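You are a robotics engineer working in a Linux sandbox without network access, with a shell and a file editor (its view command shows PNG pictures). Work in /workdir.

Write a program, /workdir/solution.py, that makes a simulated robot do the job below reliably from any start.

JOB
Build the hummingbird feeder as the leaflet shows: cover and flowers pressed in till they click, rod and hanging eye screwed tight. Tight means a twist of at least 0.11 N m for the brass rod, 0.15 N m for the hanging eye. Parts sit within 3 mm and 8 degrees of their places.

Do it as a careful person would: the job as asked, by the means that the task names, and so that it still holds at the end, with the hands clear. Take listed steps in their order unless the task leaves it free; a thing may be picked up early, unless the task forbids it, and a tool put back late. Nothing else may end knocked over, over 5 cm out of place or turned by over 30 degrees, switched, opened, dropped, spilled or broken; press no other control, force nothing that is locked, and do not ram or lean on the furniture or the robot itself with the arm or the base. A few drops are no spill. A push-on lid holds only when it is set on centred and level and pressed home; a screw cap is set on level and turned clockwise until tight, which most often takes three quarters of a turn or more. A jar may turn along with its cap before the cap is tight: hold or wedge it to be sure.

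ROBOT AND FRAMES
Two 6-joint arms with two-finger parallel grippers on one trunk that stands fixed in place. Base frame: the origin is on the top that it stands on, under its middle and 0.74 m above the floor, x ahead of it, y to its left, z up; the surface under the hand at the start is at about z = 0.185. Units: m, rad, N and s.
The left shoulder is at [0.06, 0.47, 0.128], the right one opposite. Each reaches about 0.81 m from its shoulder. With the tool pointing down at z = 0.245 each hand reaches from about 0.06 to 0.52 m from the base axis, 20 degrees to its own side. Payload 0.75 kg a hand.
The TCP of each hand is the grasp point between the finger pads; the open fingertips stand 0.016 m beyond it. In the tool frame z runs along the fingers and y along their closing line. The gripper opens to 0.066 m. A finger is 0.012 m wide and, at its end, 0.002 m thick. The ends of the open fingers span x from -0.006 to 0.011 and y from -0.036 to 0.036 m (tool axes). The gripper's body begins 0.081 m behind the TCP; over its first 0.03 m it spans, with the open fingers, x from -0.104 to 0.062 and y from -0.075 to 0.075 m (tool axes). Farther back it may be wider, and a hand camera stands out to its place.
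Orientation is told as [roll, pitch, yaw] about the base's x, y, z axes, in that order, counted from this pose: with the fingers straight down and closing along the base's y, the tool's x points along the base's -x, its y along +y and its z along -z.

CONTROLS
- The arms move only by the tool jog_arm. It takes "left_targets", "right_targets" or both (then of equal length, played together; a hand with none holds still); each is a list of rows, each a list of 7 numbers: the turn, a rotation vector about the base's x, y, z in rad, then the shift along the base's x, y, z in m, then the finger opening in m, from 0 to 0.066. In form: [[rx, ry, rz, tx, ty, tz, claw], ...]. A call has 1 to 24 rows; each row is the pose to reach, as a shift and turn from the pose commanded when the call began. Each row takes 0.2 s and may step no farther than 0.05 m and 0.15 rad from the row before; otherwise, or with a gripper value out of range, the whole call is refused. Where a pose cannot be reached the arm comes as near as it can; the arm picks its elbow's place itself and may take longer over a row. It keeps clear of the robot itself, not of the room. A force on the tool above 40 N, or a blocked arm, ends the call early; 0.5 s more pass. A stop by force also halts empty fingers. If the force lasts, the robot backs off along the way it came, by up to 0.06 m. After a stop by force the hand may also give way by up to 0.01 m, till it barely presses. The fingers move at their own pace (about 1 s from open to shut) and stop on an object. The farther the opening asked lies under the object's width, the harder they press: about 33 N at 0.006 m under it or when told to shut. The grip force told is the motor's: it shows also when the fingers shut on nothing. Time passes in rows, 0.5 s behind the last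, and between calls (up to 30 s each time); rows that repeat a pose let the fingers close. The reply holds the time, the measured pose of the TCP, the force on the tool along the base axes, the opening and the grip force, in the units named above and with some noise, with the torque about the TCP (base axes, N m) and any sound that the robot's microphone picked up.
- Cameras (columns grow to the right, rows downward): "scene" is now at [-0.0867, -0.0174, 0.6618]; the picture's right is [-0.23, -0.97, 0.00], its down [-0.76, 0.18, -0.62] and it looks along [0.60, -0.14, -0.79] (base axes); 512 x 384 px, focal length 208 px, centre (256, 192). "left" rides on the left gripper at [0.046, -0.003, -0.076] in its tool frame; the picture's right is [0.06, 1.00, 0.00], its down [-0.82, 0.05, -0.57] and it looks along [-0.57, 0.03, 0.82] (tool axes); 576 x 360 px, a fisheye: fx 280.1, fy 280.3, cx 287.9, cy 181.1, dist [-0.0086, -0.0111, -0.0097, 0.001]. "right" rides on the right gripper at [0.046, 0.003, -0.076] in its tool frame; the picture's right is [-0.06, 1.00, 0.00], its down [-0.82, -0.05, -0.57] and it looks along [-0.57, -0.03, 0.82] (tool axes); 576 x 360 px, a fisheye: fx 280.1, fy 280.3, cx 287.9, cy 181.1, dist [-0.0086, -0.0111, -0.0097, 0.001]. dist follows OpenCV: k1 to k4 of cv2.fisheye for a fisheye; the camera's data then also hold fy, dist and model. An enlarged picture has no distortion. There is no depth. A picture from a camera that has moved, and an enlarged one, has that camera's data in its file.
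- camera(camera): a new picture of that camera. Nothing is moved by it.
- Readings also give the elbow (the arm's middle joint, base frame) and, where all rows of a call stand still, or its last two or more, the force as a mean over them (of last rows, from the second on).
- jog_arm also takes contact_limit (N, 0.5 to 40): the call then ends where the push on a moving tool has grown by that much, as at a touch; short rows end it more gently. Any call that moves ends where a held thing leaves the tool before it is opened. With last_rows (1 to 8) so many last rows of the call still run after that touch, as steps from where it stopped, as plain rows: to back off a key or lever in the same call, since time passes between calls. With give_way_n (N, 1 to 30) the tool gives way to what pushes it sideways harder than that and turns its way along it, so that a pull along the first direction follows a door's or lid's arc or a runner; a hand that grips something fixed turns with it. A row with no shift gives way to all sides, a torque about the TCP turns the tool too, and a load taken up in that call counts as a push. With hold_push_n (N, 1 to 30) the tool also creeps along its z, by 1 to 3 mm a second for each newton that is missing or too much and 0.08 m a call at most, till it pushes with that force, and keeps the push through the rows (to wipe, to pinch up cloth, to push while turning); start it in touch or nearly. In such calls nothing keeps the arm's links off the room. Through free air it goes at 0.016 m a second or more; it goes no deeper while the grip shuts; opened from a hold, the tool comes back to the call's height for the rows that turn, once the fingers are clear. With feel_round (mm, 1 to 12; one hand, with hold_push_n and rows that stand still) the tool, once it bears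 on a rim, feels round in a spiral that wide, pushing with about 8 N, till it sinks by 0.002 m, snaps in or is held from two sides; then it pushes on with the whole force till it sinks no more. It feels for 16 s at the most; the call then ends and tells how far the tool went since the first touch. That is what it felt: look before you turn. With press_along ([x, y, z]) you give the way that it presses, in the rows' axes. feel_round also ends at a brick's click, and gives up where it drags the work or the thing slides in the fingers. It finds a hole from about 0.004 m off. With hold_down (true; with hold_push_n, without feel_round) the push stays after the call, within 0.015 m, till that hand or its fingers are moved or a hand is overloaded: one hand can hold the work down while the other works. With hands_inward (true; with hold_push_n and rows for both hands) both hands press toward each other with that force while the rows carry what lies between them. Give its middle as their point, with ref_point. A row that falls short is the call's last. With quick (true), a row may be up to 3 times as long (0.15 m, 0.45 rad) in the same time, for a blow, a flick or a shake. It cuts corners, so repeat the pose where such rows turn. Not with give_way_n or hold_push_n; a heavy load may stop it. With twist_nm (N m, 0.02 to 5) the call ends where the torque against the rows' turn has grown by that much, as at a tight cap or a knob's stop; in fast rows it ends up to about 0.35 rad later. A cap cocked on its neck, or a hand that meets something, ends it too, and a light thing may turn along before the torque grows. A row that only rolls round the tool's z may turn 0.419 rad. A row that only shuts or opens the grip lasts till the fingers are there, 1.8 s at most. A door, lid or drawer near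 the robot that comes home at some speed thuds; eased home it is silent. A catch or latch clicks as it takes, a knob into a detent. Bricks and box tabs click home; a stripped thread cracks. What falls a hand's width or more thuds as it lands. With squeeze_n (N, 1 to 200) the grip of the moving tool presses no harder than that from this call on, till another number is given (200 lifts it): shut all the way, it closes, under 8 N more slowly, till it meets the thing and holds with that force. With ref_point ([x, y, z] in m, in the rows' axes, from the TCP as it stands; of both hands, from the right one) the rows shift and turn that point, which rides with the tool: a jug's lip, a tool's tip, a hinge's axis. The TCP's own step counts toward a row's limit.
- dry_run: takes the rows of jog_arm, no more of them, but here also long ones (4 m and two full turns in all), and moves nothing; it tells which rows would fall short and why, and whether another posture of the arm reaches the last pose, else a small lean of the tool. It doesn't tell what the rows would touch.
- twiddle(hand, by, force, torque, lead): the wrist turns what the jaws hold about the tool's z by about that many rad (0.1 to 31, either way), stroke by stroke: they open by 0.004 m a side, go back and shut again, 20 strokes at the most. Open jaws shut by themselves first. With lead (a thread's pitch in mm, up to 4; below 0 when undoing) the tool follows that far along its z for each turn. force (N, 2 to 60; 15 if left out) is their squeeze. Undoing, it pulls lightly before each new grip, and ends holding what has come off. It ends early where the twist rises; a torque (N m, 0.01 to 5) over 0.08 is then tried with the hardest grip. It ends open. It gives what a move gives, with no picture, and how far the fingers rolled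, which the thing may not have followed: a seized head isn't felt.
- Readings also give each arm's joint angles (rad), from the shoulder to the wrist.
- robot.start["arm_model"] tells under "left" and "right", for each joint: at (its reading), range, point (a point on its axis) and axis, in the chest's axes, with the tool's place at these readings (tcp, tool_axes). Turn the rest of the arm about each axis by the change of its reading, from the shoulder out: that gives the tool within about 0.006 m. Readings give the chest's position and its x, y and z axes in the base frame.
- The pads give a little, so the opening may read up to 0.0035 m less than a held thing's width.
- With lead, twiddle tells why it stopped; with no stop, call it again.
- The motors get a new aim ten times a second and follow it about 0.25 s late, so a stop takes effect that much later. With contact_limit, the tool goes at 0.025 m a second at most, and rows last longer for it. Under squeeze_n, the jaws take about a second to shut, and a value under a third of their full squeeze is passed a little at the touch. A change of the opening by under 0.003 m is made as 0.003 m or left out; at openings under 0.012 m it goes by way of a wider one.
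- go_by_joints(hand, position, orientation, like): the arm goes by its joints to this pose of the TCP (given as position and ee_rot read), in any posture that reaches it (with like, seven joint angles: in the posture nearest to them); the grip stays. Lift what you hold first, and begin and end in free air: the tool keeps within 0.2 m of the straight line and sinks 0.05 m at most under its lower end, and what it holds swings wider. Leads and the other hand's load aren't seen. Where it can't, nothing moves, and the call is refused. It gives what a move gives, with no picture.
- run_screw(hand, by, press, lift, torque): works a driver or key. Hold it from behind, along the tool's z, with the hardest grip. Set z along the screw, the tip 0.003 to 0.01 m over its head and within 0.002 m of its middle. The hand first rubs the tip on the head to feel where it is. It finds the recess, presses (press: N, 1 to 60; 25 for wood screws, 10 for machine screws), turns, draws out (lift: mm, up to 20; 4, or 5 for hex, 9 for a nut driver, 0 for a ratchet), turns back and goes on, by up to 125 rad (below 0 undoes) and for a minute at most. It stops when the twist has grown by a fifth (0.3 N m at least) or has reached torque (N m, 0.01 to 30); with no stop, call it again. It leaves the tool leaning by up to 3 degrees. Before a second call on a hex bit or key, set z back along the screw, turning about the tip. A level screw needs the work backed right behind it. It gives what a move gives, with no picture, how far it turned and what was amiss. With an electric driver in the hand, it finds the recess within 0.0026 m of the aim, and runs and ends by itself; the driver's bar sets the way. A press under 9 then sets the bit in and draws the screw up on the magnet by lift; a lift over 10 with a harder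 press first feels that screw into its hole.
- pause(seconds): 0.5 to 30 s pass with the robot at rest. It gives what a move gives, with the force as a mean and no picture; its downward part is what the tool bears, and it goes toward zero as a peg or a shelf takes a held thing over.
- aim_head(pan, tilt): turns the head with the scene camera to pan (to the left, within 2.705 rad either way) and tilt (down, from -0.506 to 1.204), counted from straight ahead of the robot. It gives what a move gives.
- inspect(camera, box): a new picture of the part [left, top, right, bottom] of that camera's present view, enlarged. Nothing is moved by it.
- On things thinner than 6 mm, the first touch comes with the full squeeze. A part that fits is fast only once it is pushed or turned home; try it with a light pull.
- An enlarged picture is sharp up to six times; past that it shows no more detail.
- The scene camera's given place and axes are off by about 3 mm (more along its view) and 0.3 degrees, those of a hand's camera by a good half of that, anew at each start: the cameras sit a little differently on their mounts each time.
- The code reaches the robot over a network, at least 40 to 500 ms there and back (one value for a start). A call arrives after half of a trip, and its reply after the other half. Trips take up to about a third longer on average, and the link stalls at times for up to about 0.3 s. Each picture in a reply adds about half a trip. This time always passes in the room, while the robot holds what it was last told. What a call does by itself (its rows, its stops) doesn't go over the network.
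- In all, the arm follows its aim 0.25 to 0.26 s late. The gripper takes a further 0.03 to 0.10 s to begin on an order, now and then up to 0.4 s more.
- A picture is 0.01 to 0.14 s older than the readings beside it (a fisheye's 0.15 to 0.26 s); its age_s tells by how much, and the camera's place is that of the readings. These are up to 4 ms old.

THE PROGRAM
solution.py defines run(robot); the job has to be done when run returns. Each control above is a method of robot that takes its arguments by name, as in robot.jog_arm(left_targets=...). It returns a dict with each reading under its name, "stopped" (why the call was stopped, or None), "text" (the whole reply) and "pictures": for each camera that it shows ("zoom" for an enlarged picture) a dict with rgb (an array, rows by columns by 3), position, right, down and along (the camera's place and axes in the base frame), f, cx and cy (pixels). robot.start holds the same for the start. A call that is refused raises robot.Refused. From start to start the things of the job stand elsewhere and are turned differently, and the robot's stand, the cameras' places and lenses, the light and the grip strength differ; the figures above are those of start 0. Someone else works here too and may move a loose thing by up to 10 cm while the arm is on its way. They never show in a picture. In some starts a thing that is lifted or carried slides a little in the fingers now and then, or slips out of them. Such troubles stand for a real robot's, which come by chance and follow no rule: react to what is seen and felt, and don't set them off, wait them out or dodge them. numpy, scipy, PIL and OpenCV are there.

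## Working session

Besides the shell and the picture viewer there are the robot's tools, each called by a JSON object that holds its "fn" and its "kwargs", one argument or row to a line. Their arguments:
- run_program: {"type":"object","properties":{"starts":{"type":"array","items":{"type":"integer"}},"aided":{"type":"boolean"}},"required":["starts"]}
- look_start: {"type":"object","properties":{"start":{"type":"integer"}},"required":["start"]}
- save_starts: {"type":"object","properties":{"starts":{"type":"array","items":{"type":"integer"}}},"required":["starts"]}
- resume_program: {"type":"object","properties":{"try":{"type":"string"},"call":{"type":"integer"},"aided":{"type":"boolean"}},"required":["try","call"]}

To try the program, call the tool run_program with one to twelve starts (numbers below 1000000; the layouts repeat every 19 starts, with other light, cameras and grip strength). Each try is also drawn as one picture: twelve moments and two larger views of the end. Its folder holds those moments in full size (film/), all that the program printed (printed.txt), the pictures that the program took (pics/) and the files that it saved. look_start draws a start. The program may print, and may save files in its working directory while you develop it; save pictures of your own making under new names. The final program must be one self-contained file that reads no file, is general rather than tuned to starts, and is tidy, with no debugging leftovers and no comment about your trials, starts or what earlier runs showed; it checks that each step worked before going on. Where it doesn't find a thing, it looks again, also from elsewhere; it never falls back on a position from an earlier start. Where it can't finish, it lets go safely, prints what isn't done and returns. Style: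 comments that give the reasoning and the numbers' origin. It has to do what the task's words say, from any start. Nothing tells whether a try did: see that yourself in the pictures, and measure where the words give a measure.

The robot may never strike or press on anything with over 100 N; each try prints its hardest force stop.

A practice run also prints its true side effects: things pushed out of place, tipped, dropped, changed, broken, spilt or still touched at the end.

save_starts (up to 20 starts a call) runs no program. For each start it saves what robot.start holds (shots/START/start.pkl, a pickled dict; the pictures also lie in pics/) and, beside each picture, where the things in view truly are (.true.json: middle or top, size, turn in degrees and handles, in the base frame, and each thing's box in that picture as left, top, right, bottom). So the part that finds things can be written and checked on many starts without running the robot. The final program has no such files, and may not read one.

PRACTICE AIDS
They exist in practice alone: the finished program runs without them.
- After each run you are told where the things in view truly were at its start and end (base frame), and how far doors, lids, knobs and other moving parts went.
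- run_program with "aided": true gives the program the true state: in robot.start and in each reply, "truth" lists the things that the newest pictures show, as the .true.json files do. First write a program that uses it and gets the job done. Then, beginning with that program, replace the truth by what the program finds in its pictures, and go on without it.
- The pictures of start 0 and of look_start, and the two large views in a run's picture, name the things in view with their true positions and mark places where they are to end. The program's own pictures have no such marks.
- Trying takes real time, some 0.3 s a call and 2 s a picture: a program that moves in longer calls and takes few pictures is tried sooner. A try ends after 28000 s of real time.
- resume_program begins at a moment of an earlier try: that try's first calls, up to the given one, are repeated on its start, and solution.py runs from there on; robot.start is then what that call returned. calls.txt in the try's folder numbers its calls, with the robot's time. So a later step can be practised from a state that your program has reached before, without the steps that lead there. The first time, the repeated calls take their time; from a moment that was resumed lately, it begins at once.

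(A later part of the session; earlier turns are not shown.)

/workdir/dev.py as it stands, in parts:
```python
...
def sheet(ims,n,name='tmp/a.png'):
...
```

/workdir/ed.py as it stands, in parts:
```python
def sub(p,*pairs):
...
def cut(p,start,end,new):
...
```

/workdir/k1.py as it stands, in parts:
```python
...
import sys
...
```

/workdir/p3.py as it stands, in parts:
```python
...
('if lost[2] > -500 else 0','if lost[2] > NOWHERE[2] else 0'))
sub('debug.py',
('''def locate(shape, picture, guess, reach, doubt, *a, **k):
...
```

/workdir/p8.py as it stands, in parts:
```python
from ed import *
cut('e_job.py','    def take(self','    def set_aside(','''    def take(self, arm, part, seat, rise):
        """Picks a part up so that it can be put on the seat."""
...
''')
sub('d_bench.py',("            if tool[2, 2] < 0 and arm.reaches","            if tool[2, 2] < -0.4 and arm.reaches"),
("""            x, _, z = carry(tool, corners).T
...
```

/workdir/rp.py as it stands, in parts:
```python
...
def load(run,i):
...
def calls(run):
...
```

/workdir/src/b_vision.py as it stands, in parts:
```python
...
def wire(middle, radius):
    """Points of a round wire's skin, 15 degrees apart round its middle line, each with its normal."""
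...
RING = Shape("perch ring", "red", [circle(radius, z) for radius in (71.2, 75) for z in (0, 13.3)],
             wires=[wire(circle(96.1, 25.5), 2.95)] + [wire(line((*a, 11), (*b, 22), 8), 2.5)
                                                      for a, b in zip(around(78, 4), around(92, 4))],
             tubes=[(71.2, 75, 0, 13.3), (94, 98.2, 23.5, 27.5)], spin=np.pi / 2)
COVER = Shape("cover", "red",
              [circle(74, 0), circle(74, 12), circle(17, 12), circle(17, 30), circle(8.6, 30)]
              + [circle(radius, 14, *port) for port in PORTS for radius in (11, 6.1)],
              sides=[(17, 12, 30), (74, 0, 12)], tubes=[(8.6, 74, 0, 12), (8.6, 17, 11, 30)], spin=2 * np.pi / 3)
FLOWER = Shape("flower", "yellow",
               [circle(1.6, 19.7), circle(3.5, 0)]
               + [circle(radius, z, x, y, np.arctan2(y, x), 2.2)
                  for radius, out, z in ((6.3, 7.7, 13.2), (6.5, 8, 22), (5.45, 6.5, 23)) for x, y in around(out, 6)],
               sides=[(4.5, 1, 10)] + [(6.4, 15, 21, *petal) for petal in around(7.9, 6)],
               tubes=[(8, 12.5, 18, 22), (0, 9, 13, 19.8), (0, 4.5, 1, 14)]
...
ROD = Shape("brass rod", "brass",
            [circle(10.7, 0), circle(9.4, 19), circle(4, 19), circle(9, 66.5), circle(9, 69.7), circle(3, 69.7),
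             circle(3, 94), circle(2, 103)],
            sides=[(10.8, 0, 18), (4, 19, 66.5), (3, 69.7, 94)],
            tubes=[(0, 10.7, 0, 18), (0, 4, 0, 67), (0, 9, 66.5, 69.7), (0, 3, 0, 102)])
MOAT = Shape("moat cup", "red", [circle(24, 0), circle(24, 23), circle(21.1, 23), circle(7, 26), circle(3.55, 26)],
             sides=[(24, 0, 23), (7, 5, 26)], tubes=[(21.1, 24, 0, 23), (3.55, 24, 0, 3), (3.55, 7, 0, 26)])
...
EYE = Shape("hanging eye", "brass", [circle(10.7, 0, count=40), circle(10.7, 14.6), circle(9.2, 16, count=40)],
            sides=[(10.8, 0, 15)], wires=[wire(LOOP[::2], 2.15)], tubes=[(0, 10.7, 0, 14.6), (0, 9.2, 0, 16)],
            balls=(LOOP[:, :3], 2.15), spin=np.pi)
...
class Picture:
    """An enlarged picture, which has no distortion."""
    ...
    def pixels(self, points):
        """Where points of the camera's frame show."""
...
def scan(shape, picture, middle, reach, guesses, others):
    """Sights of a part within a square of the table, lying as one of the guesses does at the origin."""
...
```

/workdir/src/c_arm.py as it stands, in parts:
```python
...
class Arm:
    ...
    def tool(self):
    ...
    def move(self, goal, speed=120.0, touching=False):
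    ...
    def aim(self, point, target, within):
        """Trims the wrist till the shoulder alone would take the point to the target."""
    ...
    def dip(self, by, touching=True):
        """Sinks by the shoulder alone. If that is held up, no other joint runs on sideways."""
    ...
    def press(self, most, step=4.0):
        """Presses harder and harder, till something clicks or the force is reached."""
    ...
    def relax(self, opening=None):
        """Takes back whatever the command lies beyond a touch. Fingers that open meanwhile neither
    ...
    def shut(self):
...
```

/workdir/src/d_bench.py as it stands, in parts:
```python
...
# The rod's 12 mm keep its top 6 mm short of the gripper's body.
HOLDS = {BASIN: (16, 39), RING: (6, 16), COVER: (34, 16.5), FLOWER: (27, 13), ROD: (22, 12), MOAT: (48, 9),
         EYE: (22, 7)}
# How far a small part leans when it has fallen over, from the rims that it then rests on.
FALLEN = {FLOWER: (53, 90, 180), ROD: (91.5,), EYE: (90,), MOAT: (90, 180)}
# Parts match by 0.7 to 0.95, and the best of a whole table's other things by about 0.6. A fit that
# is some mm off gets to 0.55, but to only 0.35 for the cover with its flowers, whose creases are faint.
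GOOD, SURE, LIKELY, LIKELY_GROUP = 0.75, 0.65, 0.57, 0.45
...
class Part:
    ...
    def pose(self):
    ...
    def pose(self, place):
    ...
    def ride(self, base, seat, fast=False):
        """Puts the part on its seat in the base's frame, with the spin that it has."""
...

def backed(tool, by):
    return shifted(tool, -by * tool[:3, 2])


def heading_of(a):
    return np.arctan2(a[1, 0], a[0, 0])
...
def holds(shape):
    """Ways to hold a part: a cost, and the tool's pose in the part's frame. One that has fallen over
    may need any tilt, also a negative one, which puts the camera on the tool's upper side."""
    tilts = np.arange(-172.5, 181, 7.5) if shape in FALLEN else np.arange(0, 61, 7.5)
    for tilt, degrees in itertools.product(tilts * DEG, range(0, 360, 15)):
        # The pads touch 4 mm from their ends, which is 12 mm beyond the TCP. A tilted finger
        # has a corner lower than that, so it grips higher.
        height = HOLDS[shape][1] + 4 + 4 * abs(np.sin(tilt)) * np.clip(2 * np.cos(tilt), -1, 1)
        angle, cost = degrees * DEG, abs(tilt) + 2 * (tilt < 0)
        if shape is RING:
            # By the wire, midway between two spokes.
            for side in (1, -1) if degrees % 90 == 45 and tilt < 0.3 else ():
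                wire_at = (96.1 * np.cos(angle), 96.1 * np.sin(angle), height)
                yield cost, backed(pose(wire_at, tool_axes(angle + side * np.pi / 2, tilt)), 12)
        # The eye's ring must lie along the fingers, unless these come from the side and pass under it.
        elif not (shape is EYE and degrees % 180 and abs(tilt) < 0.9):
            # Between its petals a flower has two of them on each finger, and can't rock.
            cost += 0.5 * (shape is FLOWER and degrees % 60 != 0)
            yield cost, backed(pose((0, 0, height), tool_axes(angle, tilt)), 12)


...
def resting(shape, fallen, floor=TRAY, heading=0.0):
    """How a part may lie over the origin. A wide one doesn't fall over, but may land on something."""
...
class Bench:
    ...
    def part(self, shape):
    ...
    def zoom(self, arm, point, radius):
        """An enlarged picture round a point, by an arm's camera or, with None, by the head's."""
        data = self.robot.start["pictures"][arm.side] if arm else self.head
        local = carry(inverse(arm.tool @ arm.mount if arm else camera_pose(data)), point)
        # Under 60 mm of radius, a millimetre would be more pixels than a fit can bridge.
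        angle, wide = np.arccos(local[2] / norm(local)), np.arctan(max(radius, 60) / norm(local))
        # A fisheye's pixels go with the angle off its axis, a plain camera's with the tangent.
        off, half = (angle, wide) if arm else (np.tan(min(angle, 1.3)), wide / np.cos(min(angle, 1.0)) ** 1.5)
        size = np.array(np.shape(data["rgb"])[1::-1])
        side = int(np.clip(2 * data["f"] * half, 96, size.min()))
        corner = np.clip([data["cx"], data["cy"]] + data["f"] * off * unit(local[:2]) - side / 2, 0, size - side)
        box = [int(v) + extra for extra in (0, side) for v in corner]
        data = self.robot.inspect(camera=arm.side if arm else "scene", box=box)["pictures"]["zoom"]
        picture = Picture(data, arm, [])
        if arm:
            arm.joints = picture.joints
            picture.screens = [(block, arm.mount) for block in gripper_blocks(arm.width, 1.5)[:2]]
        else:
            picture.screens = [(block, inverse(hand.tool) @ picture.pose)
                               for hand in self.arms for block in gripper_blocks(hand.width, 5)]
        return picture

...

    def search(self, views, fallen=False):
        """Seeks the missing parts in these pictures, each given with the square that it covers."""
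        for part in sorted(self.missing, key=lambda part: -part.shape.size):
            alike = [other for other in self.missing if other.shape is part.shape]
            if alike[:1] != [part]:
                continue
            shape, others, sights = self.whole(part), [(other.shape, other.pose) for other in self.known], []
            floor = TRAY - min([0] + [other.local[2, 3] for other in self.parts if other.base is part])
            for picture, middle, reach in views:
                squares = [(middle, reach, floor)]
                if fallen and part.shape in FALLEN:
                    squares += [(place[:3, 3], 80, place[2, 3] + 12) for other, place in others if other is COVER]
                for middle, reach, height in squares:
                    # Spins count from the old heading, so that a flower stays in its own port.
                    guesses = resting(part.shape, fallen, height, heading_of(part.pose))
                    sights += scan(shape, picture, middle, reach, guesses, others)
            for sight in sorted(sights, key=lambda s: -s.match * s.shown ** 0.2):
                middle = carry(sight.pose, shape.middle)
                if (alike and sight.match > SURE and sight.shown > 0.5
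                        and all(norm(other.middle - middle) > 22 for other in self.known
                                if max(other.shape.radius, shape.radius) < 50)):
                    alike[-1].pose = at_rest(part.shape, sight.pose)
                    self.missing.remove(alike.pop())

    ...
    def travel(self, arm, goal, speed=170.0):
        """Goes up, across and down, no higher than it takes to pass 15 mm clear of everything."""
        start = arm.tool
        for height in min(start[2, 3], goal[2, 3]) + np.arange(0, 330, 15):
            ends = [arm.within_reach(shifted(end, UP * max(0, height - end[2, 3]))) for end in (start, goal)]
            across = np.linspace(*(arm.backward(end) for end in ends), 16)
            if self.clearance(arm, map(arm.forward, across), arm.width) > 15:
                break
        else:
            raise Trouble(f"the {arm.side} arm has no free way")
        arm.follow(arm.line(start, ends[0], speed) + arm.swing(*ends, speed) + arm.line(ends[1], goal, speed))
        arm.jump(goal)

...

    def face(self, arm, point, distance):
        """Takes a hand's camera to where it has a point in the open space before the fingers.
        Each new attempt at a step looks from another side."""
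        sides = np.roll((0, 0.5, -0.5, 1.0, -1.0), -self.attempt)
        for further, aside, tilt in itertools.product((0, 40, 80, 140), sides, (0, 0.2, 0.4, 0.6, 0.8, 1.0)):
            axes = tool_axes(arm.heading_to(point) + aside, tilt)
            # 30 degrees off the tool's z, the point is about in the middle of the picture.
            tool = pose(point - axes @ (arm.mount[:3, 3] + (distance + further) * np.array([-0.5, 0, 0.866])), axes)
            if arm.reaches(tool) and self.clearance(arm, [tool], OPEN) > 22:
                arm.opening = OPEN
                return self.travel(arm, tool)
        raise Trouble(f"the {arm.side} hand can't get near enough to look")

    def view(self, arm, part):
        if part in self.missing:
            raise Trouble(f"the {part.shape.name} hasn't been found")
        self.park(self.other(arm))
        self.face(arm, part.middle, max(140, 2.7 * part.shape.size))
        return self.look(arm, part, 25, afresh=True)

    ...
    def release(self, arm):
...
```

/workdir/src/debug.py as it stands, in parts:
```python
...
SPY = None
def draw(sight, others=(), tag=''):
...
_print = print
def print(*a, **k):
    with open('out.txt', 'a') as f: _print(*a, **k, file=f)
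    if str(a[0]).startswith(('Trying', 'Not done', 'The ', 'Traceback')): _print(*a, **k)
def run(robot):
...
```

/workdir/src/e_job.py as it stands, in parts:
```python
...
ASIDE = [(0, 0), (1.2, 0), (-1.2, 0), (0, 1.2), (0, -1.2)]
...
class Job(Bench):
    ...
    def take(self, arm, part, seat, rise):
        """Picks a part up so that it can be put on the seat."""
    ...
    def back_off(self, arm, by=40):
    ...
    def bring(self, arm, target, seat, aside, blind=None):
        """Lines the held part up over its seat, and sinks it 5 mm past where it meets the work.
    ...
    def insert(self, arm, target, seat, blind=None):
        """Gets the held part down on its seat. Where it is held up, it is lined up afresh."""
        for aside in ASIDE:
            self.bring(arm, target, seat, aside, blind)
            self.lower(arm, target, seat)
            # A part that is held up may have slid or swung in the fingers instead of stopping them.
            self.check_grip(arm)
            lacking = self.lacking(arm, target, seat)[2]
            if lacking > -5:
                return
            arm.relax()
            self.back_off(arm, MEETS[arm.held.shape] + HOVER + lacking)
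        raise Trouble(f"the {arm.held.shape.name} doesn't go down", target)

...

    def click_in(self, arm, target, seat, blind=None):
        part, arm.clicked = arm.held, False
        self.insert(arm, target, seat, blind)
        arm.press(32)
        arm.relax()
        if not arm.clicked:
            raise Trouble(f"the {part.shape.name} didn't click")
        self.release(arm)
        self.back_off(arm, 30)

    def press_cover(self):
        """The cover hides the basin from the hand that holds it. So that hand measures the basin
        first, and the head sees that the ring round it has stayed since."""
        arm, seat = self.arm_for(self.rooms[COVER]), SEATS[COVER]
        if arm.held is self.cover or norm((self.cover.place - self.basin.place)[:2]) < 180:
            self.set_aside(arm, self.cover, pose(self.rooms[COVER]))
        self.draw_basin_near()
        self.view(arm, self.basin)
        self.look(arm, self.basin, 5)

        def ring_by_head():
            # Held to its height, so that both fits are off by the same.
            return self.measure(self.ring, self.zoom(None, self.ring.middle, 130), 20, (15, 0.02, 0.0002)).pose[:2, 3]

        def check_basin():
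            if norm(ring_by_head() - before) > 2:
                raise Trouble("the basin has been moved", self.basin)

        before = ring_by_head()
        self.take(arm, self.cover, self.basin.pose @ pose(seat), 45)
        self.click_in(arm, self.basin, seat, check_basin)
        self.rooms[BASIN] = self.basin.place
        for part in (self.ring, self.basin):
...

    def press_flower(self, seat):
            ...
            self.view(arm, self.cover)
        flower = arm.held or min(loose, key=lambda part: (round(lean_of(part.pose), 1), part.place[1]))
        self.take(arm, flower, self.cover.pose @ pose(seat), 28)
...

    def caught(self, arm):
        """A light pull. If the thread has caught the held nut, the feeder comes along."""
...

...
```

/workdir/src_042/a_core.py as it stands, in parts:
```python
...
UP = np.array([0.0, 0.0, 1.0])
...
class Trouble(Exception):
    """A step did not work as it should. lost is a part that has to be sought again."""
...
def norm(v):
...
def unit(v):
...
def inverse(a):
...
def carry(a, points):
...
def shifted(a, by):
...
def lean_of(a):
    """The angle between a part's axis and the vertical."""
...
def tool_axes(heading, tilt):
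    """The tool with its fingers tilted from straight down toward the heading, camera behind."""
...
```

View /workdir/tmp/b.png

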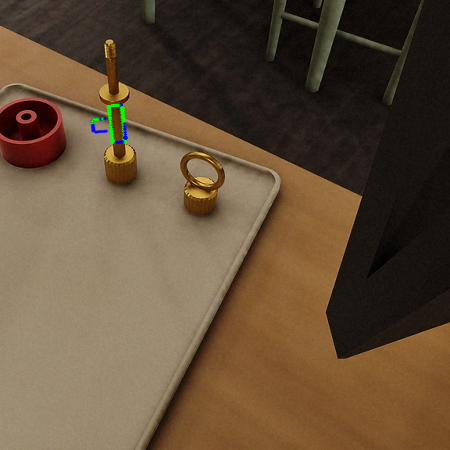

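```bash
cd /workdir && rm -f out.txt && python3 - <<'E'
from ed import *
sub('debug.py',("def print(*a, **k):\n","def print(*a, **k):\n    if not isinstance(SPY, Spy): return _print(*a, **k)\n"))
sub('d_bench.py',("FLOWER: (27, 13), ROD: (22, 12), MOAT: (48, 9),\n         EYE: (22, 7)}","FLOWER: (27, 11.5), ROD: (22, 12), MOAT: (48, 9),\n         EYE: (22, 7)}"),
("""            # Between its petals a flower has two of them on each finger, and can't rock.
            cost += 0.5 * (shape is FLOWER and degrees % 60 != 0)
            yield cost, backed(pose((0, 0, height), tool_axes(angle, tilt)), 12)
""","""            # Between its petals a flower has two of them on each finger, and can't rock. They are 8 mm
            # apart, so they must be near the middle of the finger's end, which lies at x = 2.
            cost += 0.5 * (shape is FLOWER and degrees % 60 != 0)
            yield cost, pose((0, 0, height), tool_axes(angle, tilt)) @ pose((-1.5 * (shape is FLOWER), 0, -12))
"""),
("yield cost, backed(pose(wire_at, tool_axes(angle + side * np.pi / 2, tilt)), 12)","yield cost, pose(wire_at, tool_axes(angle + side * np.pi / 2, tilt)) @ pose((0, 0, -12))"),
("""def backed(tool, by):
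    return shifted(tool, -by * tool[:3, 2])


""",""),
("""                    squares += [(place[:3, 3], 80, place[2, 3] + 12) for other, place in others if other is COVER]
""","""                    squares += [(place[:3, 3], 80, place[2, 3] + LEDGES[other])
                                for other, place in others if other in LEDGES]
"""),
("# Parts match by 0.7","# How high above their feet the wide parts may hold one up: on the cover's top, or inside the ring's wire.\nLEDGES = {COVER: 12, RING: 19}\n# Parts match by 0.7"),
("""                middle = carry(sight.pose, shape.middle)
                if (alike and sight.match > SURE and sight.shown > 0.5
                        and all(norm(other.middle - middle) > 22 for other in self.known
                                if max(other.shape.radius, shape.radius) < 50)):
""","""                if alike and sight.match > SURE and sight.shown > 0.5 and not self.in_line(sight):
"""),
("    def search(self, views, fallen=False):\n",'''    def in_line(self, sight):
        """Whether a small part shows just where a known one does, whose edges it may be made of."""
        eye = sight.picture.pose[:3, 3]
        ray = unit(carry(sight.pose, sight.shape.middle) - eye)
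        return any(norm(np.cross(carry(other.pose, UP * z) - eye, ray)) < other.shape.radius + 6
                   for other in self.known if max(other.shape.radius, sight.shape.radius) < 50
                   for z in np.linspace(0, other.shape.height, 9))

    def search(self, views, fallen=False):
'''),
("map(arm.forward, across), arm.width) > 15","map(arm.forward, across), max(arm.width, arm.opening)) > 15"),
("    def face(self, arm, point, distance):","    def face(self, arm, point, distance, part=None):"),
("""hand can't get near enough to look")""","""hand can't get near enough to look", part)"""),
("max(140, 2.7 * part.shape.size))","max(140, 2.7 * part.shape.size), part)"),
("""        data = self.robot.inspect(camera=arm.side if arm else "scene", box=box)["pictures"]["zoom"]
        picture = Picture(data, arm, [])
        if arm:
            arm.joints = picture.joints
""","""        reply = self.robot.inspect(camera=arm.side if arm else "scene", box=box)
        picture = Picture(reply["pictures"]["zoom"], arm, [])
        if arm:
            arm.joints = picture.joints
            arm.clicked |= "snap" in reply["text"]
"""))
cut('e_job.py',"    def click_in(self","    def press_cover",'''    def press_home(self, arm, part):
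        """Push fits take up to 25 N, and the reading may hold 10 N of friction besides."""
        arm.press(36)
        arm.relax()
        if not arm.clicked:
            raise Trouble(f"the {part.shape.name} didn't click")

''')
sub('e_job.py',("""        self.click_in(arm, self.basin, seat, check_basin)
""","""        self.insert(arm, self.basin, seat, check_basin)
        self.press_home(arm, self.cover)
        self.release(arm)
        self.back_off(arm, 30)
"""),
("""        for aside in ASIDE:
            self.bring(arm, target, seat, aside, blind)
""","""        arm.clicked = False
        for aside in ASIDE:
            self.bring(arm, target, seat, aside, blind)
"""))
cut('e_job.py',"        flower = arm.held or min(loose","    def caught",'''        # One that stands in this port without having clicked goes first, a fallen one last.
        port = self.cover.pose @ pose(seat)
        flower = arm.held or min(loose, key=lambda part: (norm(part.place - port[:3, 3]) > 15,
                                                          round(lean_of(part.pose), 1), part.place[1]))
        self.take(arm, flower, port, 28)
        self.insert(arm, self.cover, seat)
        self.release(arm)
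        if not arm.clicked:
            # A pinch can slide off the petals under the push, so the shut fingers' ends press on the
            # flower's middle, 20 mm above its foot. A tilted hand meets it with their lower corner.
            corner, top = (2 - np.clip(30 * arm.tool[2, 0], -4.5, 4.5), 0, 16), carry(flower.pose, UP * 20)
            arm.move(shifted(arm.tool, top + UP * 13 - carry(arm.tool, corner)), 40)
            arm.shut()
            arm.aim(corner, top, 0.6)
            arm.dip(carry(arm.tool, corner)[2] - top[2])
            self.press_home(arm, flower)
        self.back_off(arm, 30)
        flower.ride(self.cover, seat, fast=True)

''')
E
grep -n "backed" src/*.py; python3 build.py debug full && timeout 200 python3 h4.py 2>/dev/null | cut -c1-260; python3 k1.py 045_start34 518,192,42 FLOWER 179 200 31
```

```text
built
0 B|MOVE basin r t 0 b0.7/0.9 e45|ring t 0 b1.8/1.1 e78|cover t30 b1.7/0.9 e61|MOVE cover l t30 b0.9/1.7 e77|519 t30 b0.8/1.5 e99|447 t23 b0.9/1.8 e99|521 t15 b0.8/1.3 e99|MOVE cover l t30 b1.7/0.9 e77|MOVE cover r t 0 b0.9/1.6 e45|tnan b0.8/1.6 e99|t 8 b0.9/1
1 B|MOVE basin l t15 b0.8/1.3 e65|ring t 0 b1.7/0.8 e75|cover t 0 b1.6/0.9 e48|552 t 8 b0.8/0.9 e60|479 t 8 b0.9/1.4 e85|553 t 7 b1.6/0.9 e36|MOVE cover r t23 b0.8/1.8 e62|t 7 b0.8/1.5 e99|t15 b0.8/1.5 e99|t 0 b0.8/1.2 e99
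2 B|MOVE basin l t15 b0.9/1.1 e43|ring t 0 b1.7/0.9 e99|cover t 8 b1.7/0.9 e39|578 t15 b0.9/0.9 e44|505 t 8 b0.8/1.2 e53|579 t15 b1.0/0.9 e34|MOVE cover r t23 b0.8/1.8 e99|t 8 b0.8/1.5 e99|t15 b0.8/1.5 e99|t 0 b0.7/1.2 e99
3 B|MOVE basin l t37 b0.7/1.4 e60|ring t 0 b1.8/0.9 e99|cover t15 b1.6/0.9 e30|610 t23 b0.9/0.8 e34|540 t15 b0.8/1.2 e58|615 t23 b1.6/0.8 e33|MOVE cover r t15 b0.9/1.8 e93|tnan b0.8/1.5 e99|t 7 b0.8/1.5 e99|t 0 b0.9/1.3 e99
4 -|ring t 0 b2.2/1.3 e99|cover tnan b2.3/1.2 e99|498 t 0 b2.0/1.1 e99|426 t 0 b2.2/1.5 e99|501 t 0 b2.4/1.1 e99|MOVE cover r t 0 b1.1/2.1 e99|t 0 b2.1/2.1 e99|t 0 b1.9/1.9 e99|t 0 b2.3/1.9 e99
5 B|MOVE basin r t23 b0.8/1.1 e58|ring t 0 b1.7/0.9 e76|cover t 7 b1.6/0.7 e51|599 t15 b0.8/0.7 e60|528 t 8 b0.8/1.1 e77|604 t15 b1.6/0.7 e39|MOVE cover r t15 b0.9/1.8 e52|t 8 b0.9/1.6 e99|t15 b0.9/1.6 e99|t 0 b0.9/1.3 e99
6 B|MOVE basin r t30 b0.8/1.2 e68|ring t 0 b1.7/0.9 e70|cover t 8 b1.6/0.8 e55|585 t15 b0.9/0.9 e68|514 t 8 b0.8/1.2 e85|590 t15 b1.3/0.8 e47|MOVE cover r t15 b0.9/1.8 e45|t 8 b0.9/1.6 e99|t15 b0.9/1.6 e99|t 0 b0.8/1.3 e99
7 B|MOVE basin l t15 b0.8/1.2 e99|ring t 0 b1.7/0.8 e38|cover t 0 b1.5/0.8 e78|566 t15 b0.9/1.0 e97|492 t 8 b0.8/1.3 e99|565 t 8 b1.2/0.8 e65|MOVE cover r t30 b0.9/1.9 e41|t 7 b0.7/1.5 e99|t23 b0.9/1.6 e99|t 0 b0.7/1.1 e99
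8 B|MOVE basin r t23 b0.9/1.2 e78|ring t 0 b1.7/0.9 e93|cover t15 b1.7/0.9 e42|618 t23 b1.0/0.8 e43|541 t 8 b0.7/1.0 e60|610 t22 b1.6/0.9 e20|MOVE cover r t 8 b0.8/1.7 e56|t 8 b0.9/1.6 e99|t15 b0.9/1.6 e99|t 0 b0.8/1.3 e99
9 B|MOVE basin l t38 b0.8/1.5 e69|ring t 0 b1.8/0.8 e99|cover t 8 b1.6/0.9 e35|579 t15 b0.9/0.9 e45|508 t 8 b0.9/1.2 e58|583 t15 b1.3/0.9 e29|MOVE cover r t15 b0.8/1.8 e79|tnan b0.7/1.5 e99|t 7 b0.7/1.5 e99|t 0 b0.9/1.3 e99
10 -|ring t 0 b1.8/0.9 e99|cover t23 b1.9/0.8 e99|MOVE cover l t23 b0.9/1.9 e99|438 t15 b0.9/1.7 e99|367 t 8 b0.9/1.8 e99|443 t 7 b0.8/1.5 e99|MOVE cover l t23 b1.9/0.9 e99|MOVE cover r t23 b0.8/1.8 e99|t 7 b0.9/1.6 e99|t15 b0.9/1.6 e99|t 0 b0.9/1.2 e99
11 B|MOVE basin r t22 b0.7/1.4 e99|ring t 0 b1.8/1.1 e99|cover t23 b1.7/0.7 e16|MOVE cover l t30 b0.9/1.9 e24|478 t23 b0.9/1.6 e99|402 t15 b0.9/1.8 e99|473 t 0 b0.8/1.2 e99|MOVE cover l t30 b1.9/0.9 e24|MOVE cover r t 0 b1.0/1.7 e97|t 0 b0.8/1.6 e99|t 0 b0.7/1
12 B|MOVE basin l t23 b0.9/1.2 e94|ring t 0 b1.7/0.8 e53|cover t 8 b1.6/0.9 e76|583 t15 b0.8/0.9 e88|512 t 8 b0.8/1.2 e98|587 t15 b1.5/0.9 e68|MOVE cover r t15 b0.8/1.8 e30|t 7 b0.9/1.6 e99|t15 b0.9/1.6 e99|t 0 b0.9/1.3 e99
13 B|MOVE basin r t15 b0.8/1.0 e23|ring t 0 b1.7/1.0 e37|cover t15 b1.7/0.8 e94|625 t23 b1.0/0.8 e98|548 t 8 b0.8/1.0 e99|616 t23 b1.6/0.8 e50|MOVE cover r t15 b0.9/1.7 e26|t 8 b0.8/1.6 e90|t15 b0.9/1.6 e74|t 0 b0.7/1.2 e99
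14 B|MOVE basin r t23 b0.7/1.1 e99|ring t 0 b1.7/0.9 e99|cover t15 b1.8/0.9 e25|614 t23 b1.1/0.8 e27|537 t 8 b0.9/1.0 e36|606 t15 b1.5/0.7 e17|MOVE cover r t15 b1.0/1.8 e99|t 8 b0.8/1.6 e99|t15 b0.9/1.6 e99|t 0 b0.7/1.3 e99
15 B|MOVE basin r t22 b0.8/1.3 e86|ring t 0 b1.7/0.9 e93|cover t23 b1.7/0.9 e45|MOVE cover l t23 b0.9/1.7 e54|487 t23 b0.8/1.6 e99|410 t15 b0.9/1.8 e99|MOVE cover l t23 b1.7/0.9 e54|MOVE cover r t 7 b0.9/1.7 e62|t 8 b0.9/1.7 e99|t 8 b0.8/1.5 e99|t 0 b0.8/1.4 e
18 B|MOVE basin l t15 b0.9/1.2 e99|ring t 0 b1.7/0.8 e39|cover t 0 b1.6/0.9 e85|557 t 8 b0.8/0.9 e99|485 t 0 b0.7/1.2 e99|559 t 8 b1.3/0.9 e72|MOVE cover r t23 b0.8/1.8 e27|t 8 b0.8/1.5 e99|t15 b0.8/1.5 e99|t 0 b0.8/1.2 e99
179 left [191.61 423.44] f/d 3.7 [(0.41, 1.0, [500.0, 195.0, 55.0], 89), (0.35, 1.0, [517.0, 187.0, 37.0], 0), (0.34, 1.0, [537.0, 188.0, 34.0], 50), (0.23, 1.01, [533.0, 184.0, 39.0], 51)] 1.9
182 left [225.93 204.34] f/d 2.5 [(0.55, 1.0, [521.0, 184.0, 70.0], 169), (0.45, 1.0, [520.0, 186.0, 34.0], 0), (0.44, 1.0, [520.0, 187.0, 34.0], 0), (0.34, 1.0, [526.0, 175.0, 36.0], 51)] 2.3
183 left [230.1  418.38] f/d 1.7 [(0.58, 1.0, [521.0, 184.0, 70.0], 170), (0.51, 1.0, [518.0, 187.0, 37.0], 0), (0.5, 1.0, [521.0, 186.0, 33.0], 0), (0.4, 1.0, [532.0, 185.0, 41.0], 43)] 2.0
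187 left [563.52 400.43] f/d 1.7 [(0.0, 0.0, [537.0, 193.0, 34.0], 53), (0.0, 0.0, [524.0, 190.0, 31.0], 0), (0.0, 0.0, [520.0, 189.0, 31.0], 0), (0.0, 0.0, [525.0, 200.0, 45.0], 90)] 0.2
```

```bash
cd /workdir && cat > k2.py <<'E'
from rp import *
import sys
run=sys.argv[1];target=np.array(eval(sys.argv[2]),float);shape=eval(sys.argv[3]);lo,hi=int(sys.argv[4]),int(sys.argv[5]);floor=float(sys.argv[6])
job=load(run,3);C=calls(run)
ns=[n for n,e in C.items() if e[1]=='inspect'];fs=sorted(glob.glob(f'runs/{run}/pics/*zoom.png'));F=dict(zip(ns,fs))
ims=[]
Picture.doubt=lambda self,place,across:(across,10,0.2)
for n in ns:
    side=C[n][2]['camera']
    if side=='scene' or not lo<=n<=hi: continue
    p=picture(job,run,F[n],side);u=p.pixels(carry(inverse(p.pose),target))
    if not p.holds(u) or carry(inverse(p.pose),target)[2]<0: continue
    t=time.time();S_=scan(shape,p,target*(1,1,0),0,resting(shape,True,floor),[]);S_.sort(key=lambda s:-s.match)
    print(n,side,u,'f/d %.1f'%(p.focal/norm(p.pose[:3,3]-target)),[(round(float(s.match),2),round(s.shown,2),s.pose[:3,3].round().tolist(),round(np.degrees(lean_of(s.pose)))) for s in S_[:4]],round(time.time()-t,1))
    if S_: ims.append(draw(S_[:1],450))
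sheet(ims,min(4,len(ims)))
E
python3 k2.py 045_start34 518,192,42 FLOWER 179 290 31
```

```text
179 left [191.61 423.44] f/d 3.7 [(0.78, 1.0, [514.0, 190.0, 37.0], 13), (0.41, 1.0, [500.0, 195.0, 55.0], 89), (0.29, 1.01, [538.0, 185.0, 30.0], 44), (0.24, 1.01, [533.0, 181.0, 36.0], 47)] 1.8
182 left [225.93 204.34] f/d 2.5 [(0.79, 1.0, [514.0, 190.0, 38.0], 13), (0.78, 0.99, [515.0, 190.0, 37.0], 13), (0.53, 1.0, [521.0, 184.0, 70.0], 170), (0.32, 1.0, [522.0, 176.0, 39.0], 49)] 2.0
183 left [230.1  418.38] f/d 1.7 [(0.76, 1.0, [516.0, 189.0, 37.0], 12), (0.76, 0.99, [516.0, 189.0, 37.0], 12), (0.57, 1.0, [520.0, 185.0, 71.0], 170), (0.39, 0.99, [531.0, 187.0, 36.0], 33)] 1.7
187 left [563.52 400.43] f/d 1.7 [(0.0, 0.0, [537.0, 193.0, 34.0], 53), (0.0, 0.0, [524.0, 190.0, 31.0], 0), (0.0, 0.0, [520.0, 189.0, 31.0], 0), (0.0, 0.0, [525.0, 200.0, 45.0], 90)] 0.3
230 left [381.19 423.54] f/d 3.8 [(0.77, 1.0, [516.0, 194.0, 38.0], 12), (0.76, 1.0, [516.0, 194.0, 38.0], 12), (0.38, 1.0, [507.0, 204.0, 53.0], 88), (0.32, 1.0, [528.0, 175.0, 35.0], 48)] 2.0
233 left [118.57 306.56] f/d 2.2 [(0.81, 1.0, [516.0, 194.0, 37.0], 12), (0.8, 1.0, [516.0, 194.0, 37.0], 12), (0.5, 1.0, [508.0, 207.0, 57.0], 94), (0.38, 1.01, [524.0, 174.0, 33.0], 44)] 1.8
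234 left [494.7  488.33] f/d 1.5 [(0.75, 1.0, [517.0, 192.0, 35.0], 12), (0.75, 1.0, [517.0, 192.0, 35.0], 12), (0.46, 1.0, [530.0, 175.0, 28.0], 35), (0.41, 1.01, [526.0, 168.0, 24.0], 39)] 1.5
237 left [271.86  20.28] f/d 2.7 [(0.88, 0.81, [517.0, 195.0, 39.0], 13), (0.88, 0.81, [517.0, 195.0, 39.0], 13), (0.46, 0.93, [530.0, 187.0, 49.0], 172), (0.38, 0.86, [526.0, 184.0, 33.0], 22)] 1.6
242 left [275.41 567.33] f/d 1.2 [] 0.1
281 left [114.55 366.06] f/d 3.9 [(0.84, 0.72, [515.0, 187.0, 37.0], 12), (0.67, 0.33, [513.0, 174.0, 41.0], 49), (0.64, 0.25, [516.0, 171.0, 39.0], 51), (0.39, 0.8, [527.0, 187.0, 59.0], 174)] 2.0
284 left [317.39 197.6 ] f/d 2.5 [(0.85, 1.0, [516.0, 187.0, 38.0], 13), (0.5, 1.0, [523.0, 183.0, 68.0], 170), (0.38, 0.99, [535.0, 192.0, 32.0], 40), (0.35, 1.0, [539.0, 193.0, 31.0], 44)] 1.8
285 left [ 98.35 419.37] f/d 1.7 [(0.82, 1.01, [516.0, 187.0, 38.0], 13), (0.59, 0.99, [522.0, 184.0, 70.0], 174), (0.42, 1.0, [534.0, 191.0, 34.0], 38), (0.37, 1.0, [538.0, 192.0, 30.0], 41)] 1.8
289 left [357.74 457.51] f/d 1.3 [(0.77, 0.83, [514.0, 186.0, 38.0], 12), (0.53, 0.86, [521.0, 191.0, 33.0], 44), (0.44, 0.92, [546.0, 204.0, 29.0], 53), (0.37, 0.98, [549.0, 203.0, 39.0], 53)] 1.5
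```

```bash
cd /workdir && ls && wc -l src/*.py && cat build.py
```

```text
bench.py
build.py
cp.py
d1.py
d2.py
d3.py
d4.py
d5.py
dev.py
e1.py
e2.py
e3.py
e4.py
e5.py
e6.py
ed.py
ev.py
f1.py
f2.py
f3.py
f4.py
fit0.py
g1.py
g2.py
g3.py
h1.py
h2.py
h3.py
h4.py
i1.py
i2.py
i3.py
i4.py
i5.py
i6.py
j1.py
j2.py
j3.py
j4.py
j5.py
j6.py
j7.py
j8.py
j9.py
k1.py
k2.py
kin0.py
lg.py
lib0.py
mv.py
p1.py
p2.py
p3.py
p4.py
p5.py
p6.py
p7.py
p8.py
pics
rp.py
runs
sh.py
shots
solution.py
src
src_040
src_042
start0
tmp
tq.py
    96 src/a_core.py
   412 src/b_vision.py
   284 src/c_arm.py
   434 src/d_bench.py
   107 src/debug.py
    27 src/drop.py
     1 src/dropA.py
   479 src/e_job.py
    39 src/full.py
    33 src/t1.py
    41 src/t2.py
    17 src/t3.py
    29 src/t4.py
    21 src/t5.py
    24 src/t6.py
    21 src/t7.py
    16 src/t8.py
    13 src/t_noise.py
    21 src/t_servo.py
    17 src/t_survey.py
  2132 total
"""build.py [extra src names...] [state=path]"""
import sys,glob,base64
args=[a for a in sys.argv[1:] if '=' not in a and a!='stop'];st=[a[6:] for a in sys.argv[1:] if a.startswith('state=')]
parts=sorted(glob.glob('src/[a-h]_*.py'))+['src/'+a+'.py' for a in args]
t=''.join(open(p).read() for p in parts)
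if 'debug' in args: t+='\nSTATE=%r\n'%(base64.b64encode(open(st[0],'rb').read()) if st else None)
if 'debug' in args: t+='STOP_AT_TROUBLE=%r\n'%('stop' in sys.argv)
open('solution.py','w').write(t);exec(compile(t,'solution.py','exec'),{'__name__':'x'});print('built')
```

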